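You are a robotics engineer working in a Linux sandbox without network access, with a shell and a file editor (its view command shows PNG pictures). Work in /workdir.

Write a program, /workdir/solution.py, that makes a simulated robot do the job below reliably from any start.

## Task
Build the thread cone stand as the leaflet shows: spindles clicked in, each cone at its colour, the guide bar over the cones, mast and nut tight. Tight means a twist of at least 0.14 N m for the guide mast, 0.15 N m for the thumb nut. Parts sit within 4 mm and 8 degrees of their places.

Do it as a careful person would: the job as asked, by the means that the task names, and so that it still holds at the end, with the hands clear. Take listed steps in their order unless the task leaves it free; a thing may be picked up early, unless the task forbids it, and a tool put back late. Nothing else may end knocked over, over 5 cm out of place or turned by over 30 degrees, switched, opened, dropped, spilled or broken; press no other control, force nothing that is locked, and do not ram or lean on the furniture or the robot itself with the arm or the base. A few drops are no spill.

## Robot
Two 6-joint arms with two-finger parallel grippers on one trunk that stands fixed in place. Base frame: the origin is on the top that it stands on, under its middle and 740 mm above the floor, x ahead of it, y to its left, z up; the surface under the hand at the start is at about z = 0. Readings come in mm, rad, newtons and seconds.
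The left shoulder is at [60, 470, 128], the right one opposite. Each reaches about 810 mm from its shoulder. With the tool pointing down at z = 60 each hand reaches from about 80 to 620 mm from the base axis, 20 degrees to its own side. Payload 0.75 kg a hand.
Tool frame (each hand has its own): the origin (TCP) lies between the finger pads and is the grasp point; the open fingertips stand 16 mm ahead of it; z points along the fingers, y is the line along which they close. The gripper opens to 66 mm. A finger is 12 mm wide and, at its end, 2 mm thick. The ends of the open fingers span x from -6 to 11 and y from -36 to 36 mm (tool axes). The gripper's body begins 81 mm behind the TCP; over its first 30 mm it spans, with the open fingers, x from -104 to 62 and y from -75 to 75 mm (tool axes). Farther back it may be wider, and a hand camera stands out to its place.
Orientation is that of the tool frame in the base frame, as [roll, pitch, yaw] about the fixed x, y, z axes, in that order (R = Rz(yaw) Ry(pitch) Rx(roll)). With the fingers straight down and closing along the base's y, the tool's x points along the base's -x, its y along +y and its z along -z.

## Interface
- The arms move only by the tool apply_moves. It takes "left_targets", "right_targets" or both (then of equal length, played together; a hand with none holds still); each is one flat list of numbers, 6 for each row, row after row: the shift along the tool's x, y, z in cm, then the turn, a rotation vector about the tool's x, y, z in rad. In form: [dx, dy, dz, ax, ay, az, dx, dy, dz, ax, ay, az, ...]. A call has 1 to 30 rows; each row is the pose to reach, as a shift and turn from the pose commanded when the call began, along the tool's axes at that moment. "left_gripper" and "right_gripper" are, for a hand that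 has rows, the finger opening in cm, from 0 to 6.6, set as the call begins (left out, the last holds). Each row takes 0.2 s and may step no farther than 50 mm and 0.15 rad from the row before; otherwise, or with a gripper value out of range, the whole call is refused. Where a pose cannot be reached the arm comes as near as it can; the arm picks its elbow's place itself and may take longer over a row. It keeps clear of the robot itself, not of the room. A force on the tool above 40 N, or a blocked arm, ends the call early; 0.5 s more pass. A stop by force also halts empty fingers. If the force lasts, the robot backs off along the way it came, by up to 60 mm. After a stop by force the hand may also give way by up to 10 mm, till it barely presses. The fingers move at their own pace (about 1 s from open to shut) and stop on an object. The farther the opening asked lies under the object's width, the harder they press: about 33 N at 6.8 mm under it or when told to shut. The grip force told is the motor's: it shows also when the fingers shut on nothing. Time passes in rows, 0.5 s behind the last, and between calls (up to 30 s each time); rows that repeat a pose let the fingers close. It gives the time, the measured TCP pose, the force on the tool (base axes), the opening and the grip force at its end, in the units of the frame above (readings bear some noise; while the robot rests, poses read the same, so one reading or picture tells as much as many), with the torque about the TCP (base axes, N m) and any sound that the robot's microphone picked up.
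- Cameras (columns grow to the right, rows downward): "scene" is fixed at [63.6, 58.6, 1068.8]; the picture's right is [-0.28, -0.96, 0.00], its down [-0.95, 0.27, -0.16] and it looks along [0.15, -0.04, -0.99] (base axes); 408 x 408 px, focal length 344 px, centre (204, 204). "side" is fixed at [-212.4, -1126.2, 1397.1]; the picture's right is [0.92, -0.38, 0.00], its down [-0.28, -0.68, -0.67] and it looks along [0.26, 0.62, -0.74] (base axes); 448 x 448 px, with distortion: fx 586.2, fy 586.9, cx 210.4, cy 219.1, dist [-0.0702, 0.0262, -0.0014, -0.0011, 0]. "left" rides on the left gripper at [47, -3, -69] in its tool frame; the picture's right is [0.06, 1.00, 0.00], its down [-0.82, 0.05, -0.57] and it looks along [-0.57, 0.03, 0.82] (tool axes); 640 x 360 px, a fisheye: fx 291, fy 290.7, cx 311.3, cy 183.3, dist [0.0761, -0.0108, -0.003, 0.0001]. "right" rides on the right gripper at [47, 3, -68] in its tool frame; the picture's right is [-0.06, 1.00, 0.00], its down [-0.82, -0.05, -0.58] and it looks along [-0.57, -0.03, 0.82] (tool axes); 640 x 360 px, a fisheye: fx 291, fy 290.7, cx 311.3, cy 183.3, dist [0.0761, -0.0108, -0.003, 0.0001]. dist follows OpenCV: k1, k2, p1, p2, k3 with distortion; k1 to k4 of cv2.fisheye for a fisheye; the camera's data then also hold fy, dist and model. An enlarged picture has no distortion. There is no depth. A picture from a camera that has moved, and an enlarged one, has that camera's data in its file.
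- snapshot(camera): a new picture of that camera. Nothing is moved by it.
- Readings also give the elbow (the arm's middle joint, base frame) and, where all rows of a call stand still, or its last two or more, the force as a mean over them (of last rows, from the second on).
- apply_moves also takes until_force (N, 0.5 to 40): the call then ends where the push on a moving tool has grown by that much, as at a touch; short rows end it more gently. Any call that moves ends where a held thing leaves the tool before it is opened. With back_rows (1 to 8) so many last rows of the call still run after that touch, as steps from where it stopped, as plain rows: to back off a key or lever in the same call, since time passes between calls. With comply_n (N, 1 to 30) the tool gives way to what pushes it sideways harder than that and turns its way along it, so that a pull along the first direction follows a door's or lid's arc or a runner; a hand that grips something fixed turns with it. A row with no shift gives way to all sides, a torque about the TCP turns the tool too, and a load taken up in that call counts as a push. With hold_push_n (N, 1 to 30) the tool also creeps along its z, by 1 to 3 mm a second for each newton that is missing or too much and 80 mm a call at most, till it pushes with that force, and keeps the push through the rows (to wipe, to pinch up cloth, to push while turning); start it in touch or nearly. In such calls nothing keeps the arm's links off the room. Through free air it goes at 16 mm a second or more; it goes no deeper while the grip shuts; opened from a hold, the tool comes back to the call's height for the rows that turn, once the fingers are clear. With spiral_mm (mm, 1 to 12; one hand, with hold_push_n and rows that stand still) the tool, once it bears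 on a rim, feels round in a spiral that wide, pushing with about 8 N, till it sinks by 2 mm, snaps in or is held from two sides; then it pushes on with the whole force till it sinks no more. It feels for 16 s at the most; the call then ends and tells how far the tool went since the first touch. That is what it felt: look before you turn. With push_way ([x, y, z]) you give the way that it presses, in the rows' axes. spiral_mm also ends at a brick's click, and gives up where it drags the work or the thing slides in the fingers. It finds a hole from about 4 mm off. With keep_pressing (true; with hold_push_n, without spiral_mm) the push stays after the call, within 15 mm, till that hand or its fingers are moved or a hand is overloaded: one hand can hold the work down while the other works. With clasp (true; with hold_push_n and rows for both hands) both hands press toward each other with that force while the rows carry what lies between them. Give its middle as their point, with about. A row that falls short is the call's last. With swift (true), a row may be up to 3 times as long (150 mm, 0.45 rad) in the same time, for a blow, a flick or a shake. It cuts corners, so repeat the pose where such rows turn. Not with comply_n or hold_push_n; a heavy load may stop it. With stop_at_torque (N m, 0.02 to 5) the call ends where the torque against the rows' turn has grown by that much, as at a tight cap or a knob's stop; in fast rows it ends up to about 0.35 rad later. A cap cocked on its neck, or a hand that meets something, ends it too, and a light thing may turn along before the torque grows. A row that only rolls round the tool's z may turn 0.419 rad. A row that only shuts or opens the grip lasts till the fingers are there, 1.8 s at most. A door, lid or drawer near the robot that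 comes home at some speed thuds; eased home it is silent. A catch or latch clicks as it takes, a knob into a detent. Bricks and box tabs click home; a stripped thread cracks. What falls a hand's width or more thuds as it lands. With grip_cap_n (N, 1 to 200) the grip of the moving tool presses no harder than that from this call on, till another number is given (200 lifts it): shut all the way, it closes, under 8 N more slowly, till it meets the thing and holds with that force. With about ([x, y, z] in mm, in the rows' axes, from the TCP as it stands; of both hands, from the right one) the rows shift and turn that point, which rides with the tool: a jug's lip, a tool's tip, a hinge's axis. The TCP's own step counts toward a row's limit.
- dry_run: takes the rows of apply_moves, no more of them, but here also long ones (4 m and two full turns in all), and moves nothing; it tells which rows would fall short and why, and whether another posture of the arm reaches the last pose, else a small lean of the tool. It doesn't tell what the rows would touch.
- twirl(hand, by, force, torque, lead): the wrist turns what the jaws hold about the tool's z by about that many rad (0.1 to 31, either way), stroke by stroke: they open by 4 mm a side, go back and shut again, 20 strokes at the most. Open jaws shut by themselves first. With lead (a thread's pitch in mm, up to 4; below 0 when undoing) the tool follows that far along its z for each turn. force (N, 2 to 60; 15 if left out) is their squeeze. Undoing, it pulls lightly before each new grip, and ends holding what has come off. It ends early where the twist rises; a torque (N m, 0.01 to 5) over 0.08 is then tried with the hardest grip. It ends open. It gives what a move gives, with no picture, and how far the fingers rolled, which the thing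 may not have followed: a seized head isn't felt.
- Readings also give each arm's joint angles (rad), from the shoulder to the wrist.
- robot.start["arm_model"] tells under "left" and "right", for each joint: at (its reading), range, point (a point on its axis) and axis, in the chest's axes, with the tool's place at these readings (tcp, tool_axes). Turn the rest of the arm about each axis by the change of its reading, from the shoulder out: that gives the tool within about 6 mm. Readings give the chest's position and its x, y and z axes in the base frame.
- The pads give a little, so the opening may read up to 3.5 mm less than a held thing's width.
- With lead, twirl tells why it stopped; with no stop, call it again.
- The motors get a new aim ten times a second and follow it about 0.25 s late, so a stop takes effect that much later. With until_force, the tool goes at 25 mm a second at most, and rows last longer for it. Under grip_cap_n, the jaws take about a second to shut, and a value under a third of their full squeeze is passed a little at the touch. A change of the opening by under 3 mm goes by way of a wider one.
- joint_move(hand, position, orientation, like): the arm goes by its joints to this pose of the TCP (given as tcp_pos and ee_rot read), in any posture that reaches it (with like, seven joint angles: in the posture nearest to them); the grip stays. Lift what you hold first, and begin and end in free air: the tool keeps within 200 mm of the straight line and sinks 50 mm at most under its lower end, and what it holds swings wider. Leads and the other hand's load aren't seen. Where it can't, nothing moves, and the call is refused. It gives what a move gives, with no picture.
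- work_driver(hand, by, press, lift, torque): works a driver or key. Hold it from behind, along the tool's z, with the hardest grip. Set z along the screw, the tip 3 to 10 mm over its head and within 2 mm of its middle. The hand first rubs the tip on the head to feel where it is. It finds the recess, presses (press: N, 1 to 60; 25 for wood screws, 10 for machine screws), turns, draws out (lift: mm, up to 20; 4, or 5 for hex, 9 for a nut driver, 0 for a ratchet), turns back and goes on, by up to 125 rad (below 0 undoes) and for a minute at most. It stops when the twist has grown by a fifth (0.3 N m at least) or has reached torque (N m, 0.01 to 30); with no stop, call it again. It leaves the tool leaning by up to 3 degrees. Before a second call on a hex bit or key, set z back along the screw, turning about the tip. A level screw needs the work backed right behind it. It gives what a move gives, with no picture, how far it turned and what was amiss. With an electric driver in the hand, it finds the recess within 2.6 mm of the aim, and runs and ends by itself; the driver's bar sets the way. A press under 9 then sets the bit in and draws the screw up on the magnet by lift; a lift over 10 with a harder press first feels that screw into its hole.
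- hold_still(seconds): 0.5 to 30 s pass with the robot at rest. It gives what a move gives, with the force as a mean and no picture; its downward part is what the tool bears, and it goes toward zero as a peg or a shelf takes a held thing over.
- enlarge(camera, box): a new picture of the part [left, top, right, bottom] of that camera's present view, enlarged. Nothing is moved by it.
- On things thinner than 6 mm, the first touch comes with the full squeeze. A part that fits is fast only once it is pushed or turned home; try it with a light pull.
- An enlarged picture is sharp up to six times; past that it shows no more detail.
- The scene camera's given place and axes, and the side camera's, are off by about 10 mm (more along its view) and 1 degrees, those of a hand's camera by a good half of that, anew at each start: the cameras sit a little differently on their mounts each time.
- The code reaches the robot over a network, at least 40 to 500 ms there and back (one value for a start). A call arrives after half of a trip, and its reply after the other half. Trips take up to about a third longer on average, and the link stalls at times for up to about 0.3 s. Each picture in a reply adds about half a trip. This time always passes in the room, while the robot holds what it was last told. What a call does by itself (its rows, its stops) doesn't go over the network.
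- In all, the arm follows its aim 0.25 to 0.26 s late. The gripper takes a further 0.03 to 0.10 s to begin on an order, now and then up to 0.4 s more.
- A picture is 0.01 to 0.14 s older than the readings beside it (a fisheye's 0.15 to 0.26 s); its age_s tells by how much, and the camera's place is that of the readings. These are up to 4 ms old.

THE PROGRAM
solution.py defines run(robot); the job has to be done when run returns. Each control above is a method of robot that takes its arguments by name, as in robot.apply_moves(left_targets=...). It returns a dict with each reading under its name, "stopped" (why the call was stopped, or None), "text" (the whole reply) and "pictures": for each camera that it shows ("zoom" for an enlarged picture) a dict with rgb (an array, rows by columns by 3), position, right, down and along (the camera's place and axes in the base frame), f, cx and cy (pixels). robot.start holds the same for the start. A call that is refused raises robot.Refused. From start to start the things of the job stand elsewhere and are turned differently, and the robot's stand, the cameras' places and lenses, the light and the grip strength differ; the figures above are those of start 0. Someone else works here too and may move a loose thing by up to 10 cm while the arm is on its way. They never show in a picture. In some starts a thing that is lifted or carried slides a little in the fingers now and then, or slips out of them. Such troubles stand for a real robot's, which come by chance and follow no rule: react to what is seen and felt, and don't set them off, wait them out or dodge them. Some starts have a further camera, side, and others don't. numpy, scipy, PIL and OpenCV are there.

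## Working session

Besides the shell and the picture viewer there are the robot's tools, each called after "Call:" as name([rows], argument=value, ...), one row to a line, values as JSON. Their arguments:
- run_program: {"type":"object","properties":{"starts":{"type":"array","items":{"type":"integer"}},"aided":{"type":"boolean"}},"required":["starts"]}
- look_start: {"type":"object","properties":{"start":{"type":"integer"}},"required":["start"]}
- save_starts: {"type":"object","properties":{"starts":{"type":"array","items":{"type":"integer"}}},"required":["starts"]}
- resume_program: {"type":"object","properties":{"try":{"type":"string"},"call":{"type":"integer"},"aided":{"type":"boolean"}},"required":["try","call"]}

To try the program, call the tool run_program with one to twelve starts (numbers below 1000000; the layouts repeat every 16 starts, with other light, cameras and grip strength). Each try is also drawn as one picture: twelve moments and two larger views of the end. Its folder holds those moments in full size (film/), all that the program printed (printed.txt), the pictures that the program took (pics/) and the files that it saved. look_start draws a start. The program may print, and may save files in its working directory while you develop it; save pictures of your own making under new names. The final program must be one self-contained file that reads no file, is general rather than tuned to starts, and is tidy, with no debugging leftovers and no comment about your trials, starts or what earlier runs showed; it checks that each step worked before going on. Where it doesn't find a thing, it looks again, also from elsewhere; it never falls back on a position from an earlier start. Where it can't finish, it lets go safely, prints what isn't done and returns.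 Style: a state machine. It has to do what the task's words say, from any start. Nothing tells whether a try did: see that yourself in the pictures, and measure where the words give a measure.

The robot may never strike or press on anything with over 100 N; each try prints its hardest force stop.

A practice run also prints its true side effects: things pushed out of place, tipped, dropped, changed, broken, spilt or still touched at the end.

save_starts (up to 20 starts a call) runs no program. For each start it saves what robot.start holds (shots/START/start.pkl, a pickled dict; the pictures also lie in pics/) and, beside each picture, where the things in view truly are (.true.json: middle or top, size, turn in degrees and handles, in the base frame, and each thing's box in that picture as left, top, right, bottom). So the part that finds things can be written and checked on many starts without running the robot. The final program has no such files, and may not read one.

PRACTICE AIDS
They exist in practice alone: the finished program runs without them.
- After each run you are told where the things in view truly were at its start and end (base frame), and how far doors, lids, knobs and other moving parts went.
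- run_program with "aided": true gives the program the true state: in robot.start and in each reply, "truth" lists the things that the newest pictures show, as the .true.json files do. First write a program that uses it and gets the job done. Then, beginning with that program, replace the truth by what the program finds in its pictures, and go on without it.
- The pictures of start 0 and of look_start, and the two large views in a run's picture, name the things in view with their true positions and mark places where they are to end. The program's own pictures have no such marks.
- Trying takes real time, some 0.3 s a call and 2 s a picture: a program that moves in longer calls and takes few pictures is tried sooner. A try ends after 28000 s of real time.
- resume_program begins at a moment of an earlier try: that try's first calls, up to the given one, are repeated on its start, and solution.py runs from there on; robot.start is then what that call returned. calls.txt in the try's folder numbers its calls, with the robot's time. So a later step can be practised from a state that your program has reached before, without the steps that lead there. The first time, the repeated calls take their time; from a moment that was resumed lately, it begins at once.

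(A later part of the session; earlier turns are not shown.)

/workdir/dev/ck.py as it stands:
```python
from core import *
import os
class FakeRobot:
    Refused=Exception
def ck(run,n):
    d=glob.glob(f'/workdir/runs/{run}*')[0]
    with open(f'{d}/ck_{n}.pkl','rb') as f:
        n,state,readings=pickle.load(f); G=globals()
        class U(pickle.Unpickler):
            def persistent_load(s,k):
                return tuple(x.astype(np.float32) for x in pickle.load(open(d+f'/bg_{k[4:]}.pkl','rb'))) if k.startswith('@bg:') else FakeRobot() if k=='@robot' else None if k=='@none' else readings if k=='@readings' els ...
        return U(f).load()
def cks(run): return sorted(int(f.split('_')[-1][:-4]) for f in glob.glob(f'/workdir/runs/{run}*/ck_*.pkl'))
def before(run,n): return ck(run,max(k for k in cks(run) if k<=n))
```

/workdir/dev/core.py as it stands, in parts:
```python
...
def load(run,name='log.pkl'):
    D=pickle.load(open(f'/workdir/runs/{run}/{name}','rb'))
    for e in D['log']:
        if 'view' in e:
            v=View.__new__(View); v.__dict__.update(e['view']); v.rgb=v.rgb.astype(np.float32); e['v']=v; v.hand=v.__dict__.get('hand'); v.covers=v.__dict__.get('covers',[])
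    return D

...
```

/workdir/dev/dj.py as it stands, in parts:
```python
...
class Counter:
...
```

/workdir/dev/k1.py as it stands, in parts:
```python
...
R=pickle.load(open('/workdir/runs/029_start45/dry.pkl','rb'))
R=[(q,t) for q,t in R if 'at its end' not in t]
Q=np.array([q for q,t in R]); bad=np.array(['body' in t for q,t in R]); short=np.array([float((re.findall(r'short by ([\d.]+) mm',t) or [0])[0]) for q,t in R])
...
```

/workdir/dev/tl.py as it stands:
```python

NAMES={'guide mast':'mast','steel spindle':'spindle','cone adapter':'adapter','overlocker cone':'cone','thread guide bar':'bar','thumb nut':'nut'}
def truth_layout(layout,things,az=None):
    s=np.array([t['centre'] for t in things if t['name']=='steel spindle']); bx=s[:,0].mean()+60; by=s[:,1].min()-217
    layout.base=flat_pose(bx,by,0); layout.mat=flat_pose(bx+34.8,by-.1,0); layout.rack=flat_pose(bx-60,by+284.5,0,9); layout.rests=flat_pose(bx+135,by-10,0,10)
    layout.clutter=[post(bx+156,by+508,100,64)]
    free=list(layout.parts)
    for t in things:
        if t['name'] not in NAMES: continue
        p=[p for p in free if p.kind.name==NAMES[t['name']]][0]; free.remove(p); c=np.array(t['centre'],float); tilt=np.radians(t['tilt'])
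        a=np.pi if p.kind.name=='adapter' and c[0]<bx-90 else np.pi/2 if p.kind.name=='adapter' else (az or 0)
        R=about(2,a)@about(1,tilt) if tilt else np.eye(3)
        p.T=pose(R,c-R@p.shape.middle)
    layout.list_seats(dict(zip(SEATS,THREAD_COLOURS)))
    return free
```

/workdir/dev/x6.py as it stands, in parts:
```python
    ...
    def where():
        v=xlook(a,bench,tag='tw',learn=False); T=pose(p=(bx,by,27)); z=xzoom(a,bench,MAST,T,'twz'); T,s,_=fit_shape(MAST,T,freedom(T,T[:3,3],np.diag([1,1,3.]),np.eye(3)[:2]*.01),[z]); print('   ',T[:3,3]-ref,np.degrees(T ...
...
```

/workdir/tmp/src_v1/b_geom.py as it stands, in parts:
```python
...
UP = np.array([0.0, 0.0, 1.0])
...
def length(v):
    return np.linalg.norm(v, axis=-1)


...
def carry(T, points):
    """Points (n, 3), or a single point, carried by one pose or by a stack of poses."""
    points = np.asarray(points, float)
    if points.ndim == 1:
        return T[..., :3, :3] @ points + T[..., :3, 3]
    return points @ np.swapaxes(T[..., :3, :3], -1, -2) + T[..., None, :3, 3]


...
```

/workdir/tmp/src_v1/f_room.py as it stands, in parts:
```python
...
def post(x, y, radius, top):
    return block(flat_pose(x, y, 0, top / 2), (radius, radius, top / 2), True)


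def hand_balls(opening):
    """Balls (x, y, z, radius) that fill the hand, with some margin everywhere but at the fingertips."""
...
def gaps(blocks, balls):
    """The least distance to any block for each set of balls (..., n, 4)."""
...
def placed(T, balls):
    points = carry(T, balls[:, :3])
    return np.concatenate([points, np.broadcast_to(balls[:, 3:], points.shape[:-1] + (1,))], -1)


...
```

```bash
cd /workdir; cd dev; cat > k2.py <<'EOF'
from k1 import *
import collections
print(collections.Counter(re.sub(r'[\d.]+','N',t)[:200] for q,t in R).most_common(12))
for q,t in R[:12]: print(q.round(2),t[:300].replace('\n',' | '))
print(K.limits, K.shoulder,K.upper,K.fore,K.hand,K.crank)
EOF
OMP_NUM_THREADS=1 timeout 100 python k2.py
```

```text
[("right hand would fall short: row N (row N: the arm would meet the robot's body; short by N mm and N rad; no clear posture reaches the last pose from here)", 286), ('every row is in reach', 256), ("right hand would fall short: row N (row N: the arm would meet the robot's body; short by N mm and N rad; no clear posture reaches the last pose from here; it does with the tool turned by [N, N, -N] ra", 27), ("right hand would fall short: row N (row N: the arm would meet the robot's body; short by N mm and N rad; no clear posture reaches the last pose from here; it does with the tool turned by [-N, N, -N] r", 20), ("right hand would fall short: row N (row N: the arm would meet the robot's body; short by N mm and N rad; no clear posture reaches the last pose from here; it does with the tool turned by [N, N, N] rad", 17), ("right hand would fall short: row N (row N: the arm would meet the robot's body; short by N mm and N rad; no clear posture reaches the last pose from here; it does with the tool turned by [-N, N, N] ra", 14), ("right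 hand would fall short: row N (row N: the arm would meet the robot's body; short by N mm and N rad; no clear posture reaches the last pose from here; it does with the tool turned by [-N, -N, -N] ", 6), ("right hand would fall short: row N (row N: the arm would meet the robot's body; short by N mm and N rad; no clear posture reaches the last pose from here; it does with the tool turned by [-N, -N, N] r", 6), ("right hand would fall short: row N (row N: the arm would meet the robot's body; short by N mm and N rad; no clear posture reaches the last pose from here; it does with the tool turned by [N, -N, -N] r", 6), ("right hand would fall short: row N, N (row N: the arm would meet the robot's body; short by N mm and N rad; no clear posture reaches the last pose from here)", 5), ("right hand would fall short: row N (row N: the arm would meet the robot's body; short by N mm and N rad; no clear posture reaches the last pose from here; it does with the tool turned by [N, -N, N] ra", 3)]
[ 0.09 -0.52  2.44  0.15  1.66  0.22] every row is in reach
[-0.66 -0.8   2.71 -0.14  1.17  2.79] right hand would fall short: row 4 (row 4: the arm would meet the robot's body; short by 25.0 mm and 0.017 rad; no clear posture reaches the last pose from here)
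[-0.85 -0.3   2.32  0.08  1.45  2.05] every row is in reach
[-0.19 -0.88  2.87 -0.05  1.22  1.47] right hand would fall short: row 4 (row 4: the arm would meet the robot's body; short by 70.0 mm and 0.0 rad; no clear posture reaches the last pose from here)
[-0.67 -1.15  2.85  0.46  1.88 -0.16] right hand would fall short: row 4 (row 4: the arm would meet the robot's body; short by 79.0 mm and 0.105 rad; no clear posture reaches the last pose from here)
[ 0.17 -0.5   2.5   0.13  1.51  2.43] every row is in reach
[ 0.1  -1.18  2.81 -0.32  0.98 -1.06] every row is in reach
[ 0.14 -0.1   2.79  0.61  1.28 -1.76] right hand would fall short: row 4 (row 4: the arm would meet the robot's body; short by 36.0 mm and 0.105 rad; no clear posture reaches the last pose from here)
[-0.15  0.02  2.4  -0.31  1.01  2.56] every row is in reach
[ 0.3  -0.8   2.85 -0.57  1.75  0.76] right hand would fall short: row 4 (row 4: the arm would meet the robot's body; short by 48.0 mm and 0.105 rad; no clear posture reaches the last pose from here)
[-0.55 -1.11  2.7  -0.3   1.39 -2.7 ] right hand would fall short: row 4 (row 4: the arm would meet the robot's body; short by 5.0 mm and 0.0 rad; no clear posture reaches the last pose from here; it does with the tool turned by [0.157, -0.209, 0.07] rad about the base axes)
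[-0.16 -1.24  2.79 -0.22  1.95  0.99] right hand would fall short: row 4 (row 4: the arm would meet the robot's body; short by 102.0 mm and 0.122 rad; no clear posture reaches the last pose from here)
[[-3.05  3.05]
 [-1.82  1.22]
 [ 0.03  3.11]
 [-3.05  3.05]
 [-1.83  2.2 ]
 [-3.05  3.05]] [  60.1 -470.1  128.1] 305.87932260942387 300.0320649530647 199.71932805815266 0.19591157771848988
```

```bash
cd /workdir/dev; cat > k3.py <<'EOF'
from k1 import *
from scipy.optimize import differential_evolution as de
sh=K.shoulder
def segd(P,a,b):
    d=b-a; t=np.clip(((P-a[...,None,:])*d[...,None,:]).sum(-1)/(d*d).sum(-1)[...,None],0,1)
    return length(P-a[...,None,:]-t[...,None]*d[...,None,:])
N=len(Q)
def m1(p):
    z0,h,R,x=p
    P=carry(T,np.c_[np.full(12,x),np.zeros(12),np.linspace(-200,z0,12)])
    return segd(P,np.tile(sh*[1,1,0],(N,1)),np.tile(sh*[1,1,0]+h*UP,(N,1))).min(1)-R
def m2(p):
    z0,h,R,x,y,z1,R2,z2,R3=p
    a,b=np.tile(sh*[1,1,0],(N,1)),np.tile(sh*[1,1,0]+h*UP,(N,1))
    P=carry(T,np.c_[np.full(12,0),np.zeros(12),np.linspace(-200,z0,12)])
    P2=carry(T,np.array([[x,y,z1],[x,-y,z1],[x,0,z1]]))
    P3=carry(T,np.array([[0,0,z2]]))
    return np.min([segd(P,a,b).min(1)-R,segd(P2,a,b).min(1)-R2,segd(P3,a,b).min(1)-R3],0)
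def loss(m): return lambda p: np.logaddexp(0,np.where(bad,1,-1)*m(p)/3).mean()
for m,b in((m1,[(-120,30),(1,200),(50,220),(-50,50)]),(m2,[(-150,30),(1,200),(50,220),(-100,70),(0,80),(-150,20),(30,220),(-80,20),(30,200)])):
    r=de(loss(m),b,maxiter=60,popsize=12,seed=0,tol=1e-4); c=m(r.x); print(r.x.round(1),r.fun,((c<0)!=bad).mean(),c[bad].max(),c[~bad].min())
    w=(c<0)!=bad
    for i in np.argsort(-np.abs(c)*w)[:8]: print('  ',Q[i].round(2).tolist(),bad[i],short[i],c[i].round(0))
EOF
OMP_NUM_THREADS=1 timeout 400 python k3.py
```

```text
[-58.6  23.8 181.6 -10.1] 0.18169726852418705 0.06501547987616099 16.203007352734886 -24.91011174297904
   [-0.22, -0.58, 2.77, -0.06, 0.83, 2.81] False 0.0 -25.0
   [-0.25, -0.41, 2.75, -0.47, 1.07, 0.95] False 0.0 -22.0
   [-0.27, -0.98, 2.91, -0.62, 1.1, 1.49] False 0.0 -21.0
   [-0.89, -0.16, 2.57, -0.45, 1.47, -2.18] False 0.0 -19.0
   [-0.86, -0.39, 2.75, 0.67, 0.66, -2.66] True 12.0 16.0
   [-0.47, -0.05, 2.53, 0.45, 1.73, 0.43] False 0.0 -16.0
   [0.16, -0.7, 2.51, 0.13, 1.82, -0.9] True 5.0 14.0
   [0.05, -0.13, 2.48, 0.36, 1.43, -1.61] True 12.0 12.0
[ -14.    19.6  151.2  -77.3    0.  -119.7  147.1  -69.   183.3] 0.1535035747082027 0.058823529411764705 18.501541457441277 -26.84666639222067
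   [-0.27, -0.98, 2.91, -0.62, 1.1, 1.49] False 0.0 -27.0
   [-0.25, -0.41, 2.75, -0.47, 1.07, 0.95] False 0.0 -26.0
   [-0.86, -0.39, 2.75, 0.67, 0.66, -2.66] True 12.0 19.0
   [0.27, -0.52, 2.56, -0.11, 1.47, -0.83] False 0.0 -14.0
   [-0.22, -0.58, 2.77, -0.06, 0.83, 2.81] False 0.0 -12.0
   [-0.45, -0.74, 2.66, 0.23, 1.17, -1.64] True 6.0 11.0
   [-0.7, -0.41, 2.74, -0.68, 1.56, 1.56] False 0.0 -11.0
   [-0.51, -0.65, 2.85, -0.68, 0.9, 0.61] False 0.0 -11.0
```

```bash
cd /workdir/dev; cat > k4.py <<'EOF'
from k1 import *
from scipy.optimize import differential_evolution as de
sh=K.shoulder; N=len(Q)
hb=hand_balls(60); P=placed(T,hb)
Pl=P.copy(); Pl[...,:2]-=sh[:2]
r=np.hypot(Pl[...,0],Pl[...,1]); z=Pl[...,2]; rad=P[...,3]
def frus(r,z,r0,r1,h):
    # signed distance to a frustum
    a=np.array([r0,0.]); b=np.array([r1,h]); d=b-a
    t=np.clip(((r-a[0])*d[0]+(z-a[1])*d[1])/(d@d),0,1); side=np.hypot(r-a[0]-t*d[0],z-a[1]-t*d[1])
    top=np.hypot(np.maximum(r-r1,0),z-h); dist=np.minimum(side,top)
    inside=(z<h)&(r<r0+(r1-r0)*z/h)
    return np.where(inside,-dist,dist)
groups=[np.arange(len(hb))<80,(np.arange(len(hb))>=80)&(np.arange(len(hb))<96),(np.arange(len(hb))>=96)&(np.arange(len(hb))<98),(np.arange(len(hb))>=98)&(np.arange(len(hb))<112),np.arange(len(hb))>=112]
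def m(p):
    r0,r1,h,r2,h2=p[:5]; extra=sum(g*e for g,e in zip(groups,p[5:]))
    return (np.minimum(frus(r,z,r0,r1,h),frus(r,z,r2,r2,h2))-rad-extra).min(1)
def loss(m): return lambda p: np.logaddexp(0,np.where(bad,1,-1)*m(p)/3).mean()
res=de(loss(m),[(80,160),(50,140),(40,130),(20,90),(100,200)]+[(-40,50)]*5,maxiter=50,popsize=8,seed=0,tol=1e-4); c=m(res.x); print(res.x.round(1),res.fun,((c<0)!=bad).mean(),c[bad].max(),c[~bad].min())
w=(c<0)!=bad
for i in np.argsort(-np.abs(c)*w)[:10]: print('  ',Q[i].round(2).tolist(),bad[i],short[i],c[i].round(0))
EOF
OMP_NUM_THREADS=1 timeout 500 python k4.py
```

```text
[ 84.2  82.8  59.7  26.1 112.2  33.4  11.6  24.7  31.7 -11.7] 0.10739257431218796 0.04489164086687306 15.077456693351706 -13.092137150218576
   [-0.55, -1.11, 2.7, -0.3, 1.39, -2.7] True 5.0 15.0
   [-0.48, -1.15, 2.58, -0.18, 1.7, -0.21] False 0.0 -13.0
   [-0.86, -0.39, 2.75, 0.67, 0.66, -2.66] True 12.0 13.0
   [-0.53, -0.85, 2.8, -0.25, 0.83, -2.48] False 0.0 -10.0
   [-0.75, -0.08, 2.56, -0.15, 1.11, 0.92] False 0.0 -8.0
   [0.07, -0.48, 2.73, -0.42, 1.93, -1.28] True 68.0 7.0
   [-0.27, -0.98, 2.91, -0.62, 1.1, 1.49] False 0.0 -7.0
   [-0.3, -0.88, 2.8, -0.71, 1.42, -0.37] True 8.0 6.0
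   [0.27, -0.52, 2.56, -0.11, 1.47, -0.83] False 0.0 -5.0
   [-0.48, -1.07, 2.67, 0.08, 1.36, 1.7] False 0.0 -5.0
```

```bash
cd /workdir/dev; cat p1.py; cat core.py | head -60; cat ../src/j_survey.py
```

```text
from core import *
import time
exec(open('/workdir/dev/tl.py').read())
import json
class Fake:
    Refused=Exception
    def __init__(s,n): s.start=pickle.load(open(f'/workdir/shots/{n}/start.pkl','rb'))
def setq(a,q):
    a.newest=(a.link.readings,np.array(q,float))
for n in map(int,sys.argv[1:]):
    r=Fake(n); link=Link(r); hands=[Arm(link,s) for s in ('left','right')]
    L=Layout(); L.shoulders=[h.linkage.shoulder for h in hands]; miss=truth_layout(L,json.load(open(f'/workdir/shots/{n}/pics/000_scene.true.json'))['things'],az=n)
    P=Planner(L,hands); t0=time.time(); out=[]
    for h,sg in zip(hands,(1,-1)): setq(h,[sg*.86,-.5,1.92,0,1.74,0])
    for it in range(40):
        todo=[s for s in L.seats if not s.done]
        if not todo: break
        seats=[s for s in todo if s.kind is todo[0].kind]; parts=[p for p in L.parts if p.kind is todo[0].kind and not p.seat and p.T is not None]
        try: t=P.next_transfer(seats,parts)
        except Trouble as e: out.append(f'!!{e}'); todo[0].done=True; continue
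        h=t.hand; G=t.part.T@t.grip; note=''
        try:
            q=h.posture(backed(G,45)); way=Mover(h,L.blocks(),t.grasp.opening).route(q); note+=str(len(way))
        except Trouble as e: note+='!'
        goal=L.seat_pose(t.seat,t.part.kind.entry+22) if t.seat else shifted(t.goal,25*UP)
        lift=70 if t.part.kind.name=='spindle' else 30
        setq(h,h.posture(shifted(G,lift*UP))); hold=inverse(t.grip)
        m=Mover(h,L.blocks(t.part),t.grasp.width,placed(hold,t.part.shape.balls()))
        tools=goal@t.part.shape.turns@t.grip
        drop=t.part.kind.entry+22-t.part.kind.rest if t.seat else 25
        cost=Mover(h,L.blocks(t.part),t.grasp.opening).rate(np.stack([tools,shifted(tools,-drop*UP),backed(shifted(tools,-drop*UP),45)],1)); k=cost.argmin()
        try: way=m.route(h.posture(tools[k])); note+=str(len(way))
        except Trouble as e: note+='!'
        setq(h,h.posture(backed(shifted(tools[k],-drop*UP),45)))
        out.append(f"{h.side[0].upper()}{t.part.kind.name[:2]}{'%+d'%t.seat.y if t.seat else '~'}({t.grasp.height:.0f},{np.degrees(t.grasp.lean):.0f}|{cost[k]:.0f}|{note})")
        if t.seat: t.seat.done=True; t.part.seat=t.seat; t.part.T=L.seat_pose(t.seat)
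        else: t.part.T=t.goal
    print(n,L.base[:2,3],'%.0fs'%(time.time()-t0),len(miss),*out)
import glob,pickle,sys
for _f in sorted(glob.glob('/workdir/src/*.py')): exec(compile(open(_f).read(),_f,'exec'))
np.set_printoptions(linewidth=200,precision=2,suppress=True)
def bgr(v): return np.ascontiguousarray(np.clip(v.rgb if hasattr(v,'rgb') else v,0,255).astype(np.uint8)[:,:,::-1])
def montage(ims,n,name='/workdir/tmp/a.png',size=None):
    if size: ims=[cv2.resize(i,size,interpolation=cv2.INTER_AREA if i.shape[1]>size[0] else cv2.INTER_CUBIC) for i in ims]
    H=max(i.shape[0] for i in ims);W=max(i.shape[1] for i in ims)
    ims=[cv2.copyMakeBorder(i,0,H-i.shape[0],0,W-i.shape[1],cv2.BORDER_CONSTANT) for i in ims]
    ims+=[np.zeros_like(ims[0])]*(-len(ims)%n)
    cv2.imwrite(name,np.vstack([np.hstack(ims[i:i+n]) for i in range(0,len(ims),n)]))
def dots(im,uv,col=(0,0,255),r=1):
    for u in np.reshape(uv,(-1,2)):
        if np.abs(u).max()<5000: cv2.circle(im,(int(round(u[0]*4)),int(round(u[1]*4))),r*4,col,-1,cv2.LINE_AA,2)
def load(run,name='log.pkl'):
    D=pickle.load(open(f'/workdir/runs/{run}/{name}','rb'))
    for e in D['log']:
        if 'view' in e:
            v=View.__new__(View); v.__dict__.update(e['view']); v.rgb=v.rgb.astype(np.float32); e['v']=v; v.hand=v.__dict__.get('hand'); v.covers=v.__dict__.get('covers',[])
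    return D

def overlay(v,shape,T,gain=1.2):
    im=cv2.convertScaleAbs(bgr(v),alpha=gain); s=Sighting(shape,T,v)
    if len(s.points)==0: return im
    uv=v.project(carry(T,s.points)); px,cl=s.measure(T,.4)
    for u,a,c,p in zip(uv,s.along,cl,px):
        ok=c>.3 and length(u-p)<max(1,.2*s.scale)
        cv2.line(im,tuple(((u-3*a)*16).astype(int)),tuple(((u+3*a)*16).astype(int)),(0,255,0) if ok else (0,0,255),1,cv2.LINE_AA,4)
    return im


# ---------------------------------------------------------------- finding things

TABLE = ((-20, 600), (-620, 600))


def table_view(link, camera):
    """A sharp picture of the table, pieced together from enlarged parts of a fixed camera's view."""
    view = link.picture(camera)
    points = grid(*(np.arange(*limits, 20) for limits in TABLE), [0, 90])
    uv = view.project(points)
    uv = uv[view.inside(uv)]
    zoom, low = 1.05 / view.scale(points.mean(0)), uv.min(0)
    counts = np.ceil(np.ptp(uv, axis=0) / view.size * zoom - 0.2)
    side = np.ceil((np.ptp(uv, axis=0) / counts).max()) + 3
    corners = np.clip(low + grid(*map(np.arange, counts)) * (side - 3), 0, view.size - side).round()
    coarse = cv2.resize(view.rgb, None, fx=zoom, fy=zoom, interpolation=cv2.INTER_CUBIC).clip(0, 255)
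    view.rgb, view.size = coarse.copy(), np.array(coarse.shape[1::-1])
    view.focal, view.centre = view.focal * zoom, view.centre * zoom
    for corner in corners:
        if ((uv > corner) & (uv < corner + side)).all(1).sum() > 12:
            tile = link.picture(camera, [*corner, *(corner + side)])
            scale = view.focal / tile.focal
            warp = np.c_[np.diag(scale), view.centre - scale * tile.centre]
            sharp = cv2.warpAffine(tile.rgb, warp, coarse.shape[1::-1], flags=cv2.INTER_CUBIC, borderMode=cv2.BORDER_REPLICATE)
            inside = cv2.warpAffine(np.ones(tile.rgb.shape[:2], np.float32), warp, coarse.shape[1::-1]) > 0.99
            view.rgb[inside] = (sharp[inside] * np.median((coarse[inside] + 1) / (sharp[inside].clip(0) + 1), 0)).clip(0, 255)
    return view


def colour_misfit(seen, wanted):
    """How unlike logarithmic colours are to a wanted one; brightness counts less than hue."""
    off = seen - np.log(np.asarray(wanted, np.float32) + 10)
    brightness = off.mean(-1)
    return np.hypot(length(off - brightness[..., None]) / 0.12, brightness / 0.45)


class Finder:
    """Finds things in one located view."""

    SURE, EXPECTED = 0.45, 0.37

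    def __init__(self, layout, view):
        self.layout, self.view = layout, view
        smooth = cv2.GaussianBlur(view.rgb, (0, 0), 1.0)
        self.colours = np.log(smooth * np.exp(np.log(BASE_COLOUR) - layout.base_colour(view)) + 10).astype(np.float32)
        self.scale = view.scale(view.on_level(view.size / 2, 0.0))
        small = cv2.resize(smooth, None, fx=0.25 / self.scale, fy=0.25 / self.scale, interpolation=cv2.INTER_AREA).astype(np.uint8)
        ground = cv2.resize(cv2.medianBlur(small, 37), smooth.shape[1::-1]).astype(np.float32)
        self.odd = np.minimum(length(np.log(smooth + 20) - np.log(ground + 20)) / 0.25, 1)
        self.news = np.ones_like(self.odd)
        spots = grid(*(np.arange(*limits, 3) for limits in TABLE), [0])
        spots = spots[view.inside(view.project(spots), -20) & (unit(spots - view.eye) @ view.T[:3, 2] > 0.5)]
        self.spots = spots[gaps(layout.fixtures(), np.c_[spots + 10 * UP, np.full(len(spots), 3.0)][:, None]) > 0]

    def colour(self, points):
        return np.median(sample(self.colours, self.view.project(points)), -2)

    def known(self):
        """1 where the picture shows a thing that is known."""
        known = np.zeros_like(self.odd)
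        for shape, T in self.layout.solids():
            points = carry(T, shape.hull)
            if shape is not BASE and (carry(inverse(self.view.T), points)[:, 2] > 10).all():
                cv2.fillConvexPoly(known, cv2.convexHull(self.view.project(points).round().astype(np.int32)), 1)
        return known

    def compare(self, colours, known):
        """Marks as news what differs from an earlier picture, or was covered in it."""
        change = self.colours - colours
        change = length(change - cv2.blur(change, (151, 151))) / 0.1
        self.news = np.maximum(np.clip(change - 0.5, 0, 1), known).astype(np.float32)

    def stances(self, shape, tilts, raised=0.0):
        """Ways for a shape to rest, each some poses over the origin and the spots to which they may be shifted."""
        local = carry(inverse(self.layout.mat), self.spots)[:, :2]
        beyond = (np.abs(local) - MAT_HALF).max(1)
        spots = self.spots + np.outer(self.layout.level(self.spots) + raised, UP)
        stances = []
        for tilt in np.radians(tilts):
            if 0 < tilt < 1:
                for azimuth in np.arange(4) * np.pi / 2:
                    outward = about(2, azimuth)[:2, 0]
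                    at_edge = (np.abs(local @ outward - MAT_HALF @ np.abs(outward) - 7) < 12) & (beyond < 19)
                    stances.append(([shape.resting(0, 0, 0, azimuth + yaw_of(self.layout.mat), tilt)], self.spots[at_edge]))
            elif np.sin(tilt) < 0.1 and isinstance(shape, Round):
                stances.append(([shape.resting(0, 0, 0, 0, tilt)], spots[(beyond < 0) | (beyond > shape.radius_at(0.1) - 5)]))
            else:
                count = int(2 * np.pi * shape.reach / 10)
                stances.append(([shape.resting(0, 0, 0, 2 * np.pi * k / count, tilt) for k in range(count)], spots))
        return stances

    def guesses(self, part, stances, weight=1.0):
        """Poses at which the part's outline and colour show, the likeliest first."""
        view, shape, evidence = self.view, part.shape, weight * self.odd * (1 - self.known())
        if part.colour:
            evidence *= np.clip(2 - colour_misfit(self.colours, part.colour), 0, 1).astype(np.float32)
        size = int(np.clip(1.5 * shape.radius_at(0.1) * self.scale, 5, 40))
        nearby, filled, guesses = cv2.blur(evidence, (size, size)), [], []
        for poses, spots in stances:
            spots = spots[sample(nearby, view.project(spots + carry(poses[0], shape.middle))) > 0.12]
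            filled += [(T, spots, sample(evidence, view.project(spots[:, None] + carry(T, shape.body))).mean(1)) for T in poses]
        least = max([0.2] + [0.35 * share.max(initial=0) for _, _, share in filled])
        for T, spots, share in filled:
            kept = np.argsort(-share)[:min((share > least).sum(), 30000 // len(filled))]
            spots, share = spots[kept], share[kept]
            cell = np.unique(np.floor(spots[:, :2] / (0.2 * view.eye[2])), axis=0, return_inverse=True)[1].ravel()
            for k in np.unique(cell):
                poses = shifted(T, spots[cell == k])
                sighting = Sighting(shape, shifted(T, spots[cell == k].mean(0)), view, whole=True)
                merit = sighting.likeness(poses, 2.0) / max(sighting.weights.sum(), 1) + 0.15 * share[cell == k]
                for _ in range(4):
                    best = merit.argmax()
                    guesses.append((merit[best], poses[best]))
                    merit[length(poses[:, :3, 3] - poses[best, :3, 3]) < shape.radius] = -1
        return [T for merit, T in sorted(guesses, key=lambda guess: -guess[0]) if merit > 0.3]

    def shown(self, shape, T):
        """The share of a shape's edges that this view would show."""
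        return Sighting(shape, T, self.view).weights.sum() / max(Sighting(shape, T, self.view, whole=True).weights.sum(), 1)

    def fit(self, part, T):
        """The score of the pose near T that suits the picture best, and that pose."""
        shape = part.shape
        T, agreed, _ = fit_shape(shape, T, shape.wobble(T, 2.5, 0.05), [self.view], 300)
        sighting = Sighting(shape, T, self.view)
        likeness = sighting.likeness(T[None], 0.8)[0] / max(sighting.weights.sum(), 1)
        score = (agreed + likeness) / 2 * min(self.shown(shape, T) + 0.25, 1)
        if part.colour:
            score -= 0.2 * max(colour_misfit(self.colour(carry(T, shape.body)), part.colour) - 0.6, 0)
        misled = sum(kind is part.kind and shape.apart(T, other) < 15 for kind, other in self.layout.misled)
        return score - 0.04 * misled ** 2, T

    def find(self, parts, guesses, least=SURE):
        """Gives lost parts of one look the best of the guessed poses that are borne out."""
        shape, tried, fits = parts[0].shape, [], []
        self.view.covers = self.layout.solids()
        taken = [carry(part.T, shape.middle) for part in self.layout.parts if part.shape is shape and part.T is not None]
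        for T in guesses:
            middle = carry(T, shape.middle)
            if sum(length(middle - other) < max(shape.radius, 15) for other in tried) < 3 and len(tried) < 4 + 4 * len(parts):
                tried.append(middle)
                fits.append(self.fit(parts[0], T))
        for score, T in sorted(fits, key=lambda fit: -fit[0]):
            lost, middle = [part for part in parts if part.T is None], carry(T, shape.middle)
            if lost and score > least and all(length(middle - other) > 1.6 * shape.radius for other in taken):
                lost[0].T, lost[0].doubt = T, 3.0
                taken.append(middle)

    def clutter(self):
        """Posts that cover the big coloured things beside the mat."""
        x, y = (np.arange(low - 100, high + 100, 5) for low, high in TABLE)
        points = grid(x, y, [30])
        uv = self.view.project(points)
        hues = sample(self.colours, uv)
        hues -= hues.mean(1, keepdims=True)
        beyond = (np.abs(carry(inverse(self.layout.mat), points)[:, :2]) - MAT_HALF).max(1)
        beside = self.view.inside(uv) & (beyond > 0) & (sample(self.known(), uv) < 0.5)
        coloured = beside & (length(hues - np.median(hues[beside & (beyond < 60)], 0)) > 0.3)
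        coloured = cv2.morphologyEx(coloured.reshape(len(x), len(y)).astype(np.uint8), cv2.MORPH_CLOSE, np.ones((3, 3)))
        depth = 5 * cv2.distanceTransform(np.pad(coloured, 1), cv2.DIST_L2, 5)[1:-1, 1:-1].ravel()
        open_, posts = (depth > 31) & (beyond < 150), []
        while open_.any() and len(posts) < 10:
            k = np.where(open_, depth - 0.1 * beyond, -np.inf).argmax()
            posts.append(post(*points[k, :2], depth[k] + 8, min(depth[k] + 10, 65)))
            open_ &= length(points - points[k]) > depth[k]
        return posts


class Surveyor:
    """Keeps the layout up to date from pictures of the table."""

    DOUBT = np.diag(np.r_[[15.0] * 3, [0.02] * 3] ** 2)

    def __init__(self, layout):
        self.layout = layout
        self.cameras, self.backgrounds = {}, {}

    def anchor(self, view, doubt):
        """Finds base and mat for the first time, and reads the labels. False if they do not show."""
        layout, told = self.layout, view.T
        score, layout.base = layout.search_base(view, flat_pose(300, 0, 0), 200, span(np.pi, 0.04))
        if score > 0.6 and layout.fit_marks(view, np.sqrt(np.diag(doubt))):
            layout.fit_edges(view, doubt)
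            layout.mat = layout.search_mat(view)[1]
            _, base, on_base, on_mat = layout.fit_edges(view, doubt, 4.0, (7, 7, 4, 2.5))
            if on_base > 25 and on_mat > 100:
                back = pose(about(2, difference(told, view.T)[5]))
                back = shifted(back, (told[:3, 3] - carry(back, view.eye)) * [1, 1, 0])
                layout.base, layout.mat, view.T = back @ base, back @ layout.mat, back @ view.T
                self.read_labels(Finder(layout, view))
                return True
        layout.base = layout.mat = None
        return False

    def read_labels(self, finder):
        seen = np.array([finder.colour(carry(self.layout.base, grid(span(3, 3) - 38, span(12, 4) + y, [BASE_TOP]))) for y in SEATS])
        order = linear_sum_assignment(np.array([colour_misfit(seen, colour) for colour in THREAD_COLOURS.values()]).T)[1]
        self.layout.list_seats({y: list(THREAD_COLOURS)[k] for y, k in zip(SEATS, order)})

    def follow_base(self, view):
        """Finds the base again, in a view whose pose is known."""
        layout = self.layout
        score, base = layout.search_base(view, layout.base, 120, span(0.8, 0.04))
        if score > 0.6 and BASE.apart(base, layout.base) > 8:
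            layout.move_base(base)
        _, base, on_base, _ = layout.fit_edges(view, 0.01 * self.DOUBT, 3.0, (7, 7, 4, 2.5))
        if on_base > 25:
            layout.move_base(base)

    def survey(self, camera, view):
        """Takes in a fixed camera's picture."""
        layout = self.layout
        if camera in self.cameras:
            view.T = self.cameras[camera]
            self.follow_base(view)
        elif not (self.anchor(view, self.DOUBT) if layout.base is None else layout.locate(view, self.DOUBT) is not None):
            return
        self.cameras[camera] = view.T
        finder = Finder(layout, view)
        if camera in self.backgrounds:
            finder.compare(*self.backgrounds[camera])
        self.take_stock(finder, camera in self.backgrounds)
        self.backgrounds.setdefault(camera, (finder.colours, finder.known()))
        if camera == "scene":
            layout.clutter = finder.clutter()

    def wanted(self):
        """The lost parts, in groups that look alike."""
        lost = self.layout.lost()
        return [[part for part in lost if str(part) == look] for look in dict.fromkeys(map(str, lost))]

    def places(self, parts):
        """Where parts may stand that are not on the table: in the rack or, once handled, on an open seat."""
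        layout, kind, rack = self.layout, parts[0].kind, self.layout.part("rack").T
        places = [rack @ pose(p=(0, y, 4)) for y in RACK_HOLES] if kind.name == "spindle" and rack is not None else []
        seats = [seat for seat in layout.seats if seat.kind is kind and not seat.part and any(part.failures for part in parts)]
        return places + [layout.seat_pose(seat, kind.rest + kind.thread) for seat in seats]

    def take_stock(self, finder, may_have_fallen):
        """Checks the loose parts in view, and looks for those that are lost or have gone."""
        layout, gone = self.layout, {}
        for part in layout.parts:
            finder.view.covers = layout.solids(part)
            if part.T is not None and not part.seat and finder.shown(part.shape, part.T) > 0.6:
                score, T = finder.fit(part, part.T)
                if score < finder.EXPECTED or part.shape.apart(T, part.T) > 6:
                    gone[part], part.T = part.T, None
        for parts in self.wanted():
            finder.find(parts, self.places(parts), finder.EXPECTED)
            if any(part.T is None for part in parts):
                kind = parts[0].kind
                finder.find(parts, finder.guesses(parts[0], finder.stances(kind.shape, kind.usual, kind.raised)))
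        for parts in self.wanted() if may_have_fallen else ():
            kind = parts[0].kind
            finder.find(parts, finder.guesses(parts[0], finder.stances(kind.shape, kind.fallen), finder.news))
        for part, T in gone.items():
            if part.T is None:
                part.T = T
        layout.note_holders()
```

```bash
cd /workdir/dev; cat > k5.py <<'EOF'
from k1 import *
import json
x,y,_=K.shoulder
for posts in ([post(x,y,84,60),post(x,y,26,112)],[post(x,y,84,60),post(x,y,40,130)]):
    c=gaps(posts,placed(T,hand_balls(60)))-30
    print([(a,int(((c>=a)&(c<a+5)).sum()),bad[(c>=a)&(c<a+5)].mean().round(2)) for a in range(-30,30,5)],c[bad].max())
for n in range(16):
    th=json.load(open(f'/workdir/shots/{n}/pics/000_scene.true.json'))['things']
    out=[]
    for t in th:
        p=np.array(t['centre'][:2]); d=min(length(p-[60,470]),length(p-[60,-470]))
        if d<215: out.append(f"{t['name']}@{p.round(0)} d={d:.0f} tilt={t.get('tilt')} yaw={t.get('yaw')}")
    print(n,out)
EOF
OMP_NUM_THREADS=1 timeout 100 python k5.py; cat tl.py
```

```text
[(-30, 23, np.float64(1.0)), (-25, 31, np.float64(1.0)), (-20, 19, np.float64(1.0)), (-15, 22, np.float64(0.95)), (-10, 25, np.float64(0.76)), (-5, 27, np.float64(0.56)), (0, 29, np.float64(0.55)), (5, 23, np.float64(0.13)), (10, 20, np.float64(0.05)), (15, 25, np.float64(0.04)), (20, 14, np.float64(0.0)), (25, 10, np.float64(0.0))] 17.525119402683544
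[(-30, 25, np.float64(0.88)), (-25, 27, np.float64(0.81)), (-20, 27, np.float64(0.7)), (-15, 25, np.float64(0.6)), (-10, 19, np.float64(0.42)), (-5, 22, np.float64(0.36)), (0, 13, np.float64(0.38)), (5, 20, np.float64(0.05)), (10, 20, np.float64(0.0)), (15, 18, np.float64(0.0)), (20, 17, np.float64(0.0)), (25, 10, np.float64(0.0))] 8.783036271925297
0 ['overlocker cone@[ 204. -475.] d=144 tilt=0 yaw=-105.0']
1 ['cone adapter@[ 94. 267.] d=206 tilt=0 yaw=-29.0', 'overlocker cone@[ 189. -406.] d=144 tilt=0 yaw=-180.0']
2 ['overlocker cone@[ 192. -336.] d=188 tilt=0 yaw=144.0']
3 ['cone adapter@[192. 313.] d=205 tilt=22 yaw=56.0', 'overlocker cone@[ 131. -314.] d=171 tilt=0 yaw=27.0']
4 ['cone adapter@[115. 344.] d=137 tilt=0 yaw=-176.0', 'overlocker cone@[ 123. -311.] d=171 tilt=0 yaw=-87.0', 'steel spindle@[260. 412.] d=208 tilt=0 yaw=-90.0']
5 ['overlocker cone@[ 247. -411.] d=196 tilt=0 yaw=-177.0', 'overlocker cone@[ 124. -294.] d=187 tilt=0 yaw=-29.0']
6 ['cone adapter@[167. 355.] d=157 tilt=0 yaw=-158.0', 'cone adapter@[145. 281.] d=207 tilt=28 yaw=-157.0', 'overlocker cone@[  54. -326.] d=144 tilt=0 yaw=-141.0', 'overlocker cone@[ 270. -458.] d=210 tilt=0 yaw=59.0', 'overlocker cone@[ 208. -329.] d=204 tilt=0 yaw=-175.0']
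7 ['cone adapter@[130. 351.] d=138 tilt=0 yaw=77.0', 'overlocker cone@[ 195. -445.] d=137 tilt=0 yaw=-80.0']
8 []
9 ['overlocker cone@[ 270. -448.] d=211 tilt=0 yaw=-103.0', 'overlocker cone@[ 173. -288.] d=214 tilt=0 yaw=-137.0']
10 ['cone adapter@[161. 295.] d=202 tilt=0 yaw=-136.0', 'overlocker cone@[ 200. -441.] d=143 tilt=0 yaw=-104.0', 'overlocker cone@[ 178. -310.] d=199 tilt=0 yaw=171.0']
11 ['cone adapter@[ 99. 319.] d=156 tilt=0 yaw=137.0', 'overlocker cone@[ 215. -450.] d=156 tilt=0 yaw=-74.0', 'overlocker cone@[ 173. -293.] d=210 tilt=0 yaw=25.0']
12 ['cone adapter@[ 45. 314.] d=157 tilt=0 yaw=-6.0', 'overlocker cone@[ 202. -550.] d=163 tilt=96 yaw=5.0', 'overlocker cone@[ 173. -337.] d=175 tilt=0 yaw=-170.0']
13 ['overlocker cone@[ 195. -457.] d=136 tilt=0 yaw=-135.0', 'overlocker cone@[ 191. -338.] d=186 tilt=0 yaw=151.0']
14 ['overlocker cone@[ 147. -307.] d=185 tilt=96 yaw=63.0']
15 ['overlocker cone@[ 135. -325.] d=163 tilt=96 yaw=74.0']

NAMES={'guide mast':'mast','steel spindle':'spindle','cone adapter':'adapter','overlocker cone':'cone','thread guide bar':'bar','thumb nut':'nut'}
def truth_layout(layout,things,az=None):
    s=np.array([t['centre'] for t in things if t['name']=='steel spindle']); bx=s[:,0].mean()+60; by=s[:,1].min()-217
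    layout.base=flat_pose(bx,by,0); layout.mat=flat_pose(bx+34.8,by-.1,0); layout.rack=flat_pose(bx-60,by+284.5,0,9); layout.rests=flat_pose(bx+135,by-10,0,10)
    layout.clutter=[post(bx+156,by+508,100,64)]
    free=list(layout.parts)
    for t in things:
        if t['name'] not in NAMES: continue
        p=[p for p in free if p.kind.name==NAMES[t['name']]][0]; free.remove(p); c=np.array(t['centre'],float); tilt=np.radians(t['tilt'])
        a=np.pi if p.kind.name=='adapter' and c[0]<bx-90 else np.pi/2 if p.kind.name=='adapter' else (az or 0)
        R=about(2,a)@about(1,tilt) if tilt else np.eye(3)
        p.T=pose(R,c-R@p.shape.middle)
    layout.list_seats(dict(zip(SEATS,THREAD_COLOURS)))
    return free
```

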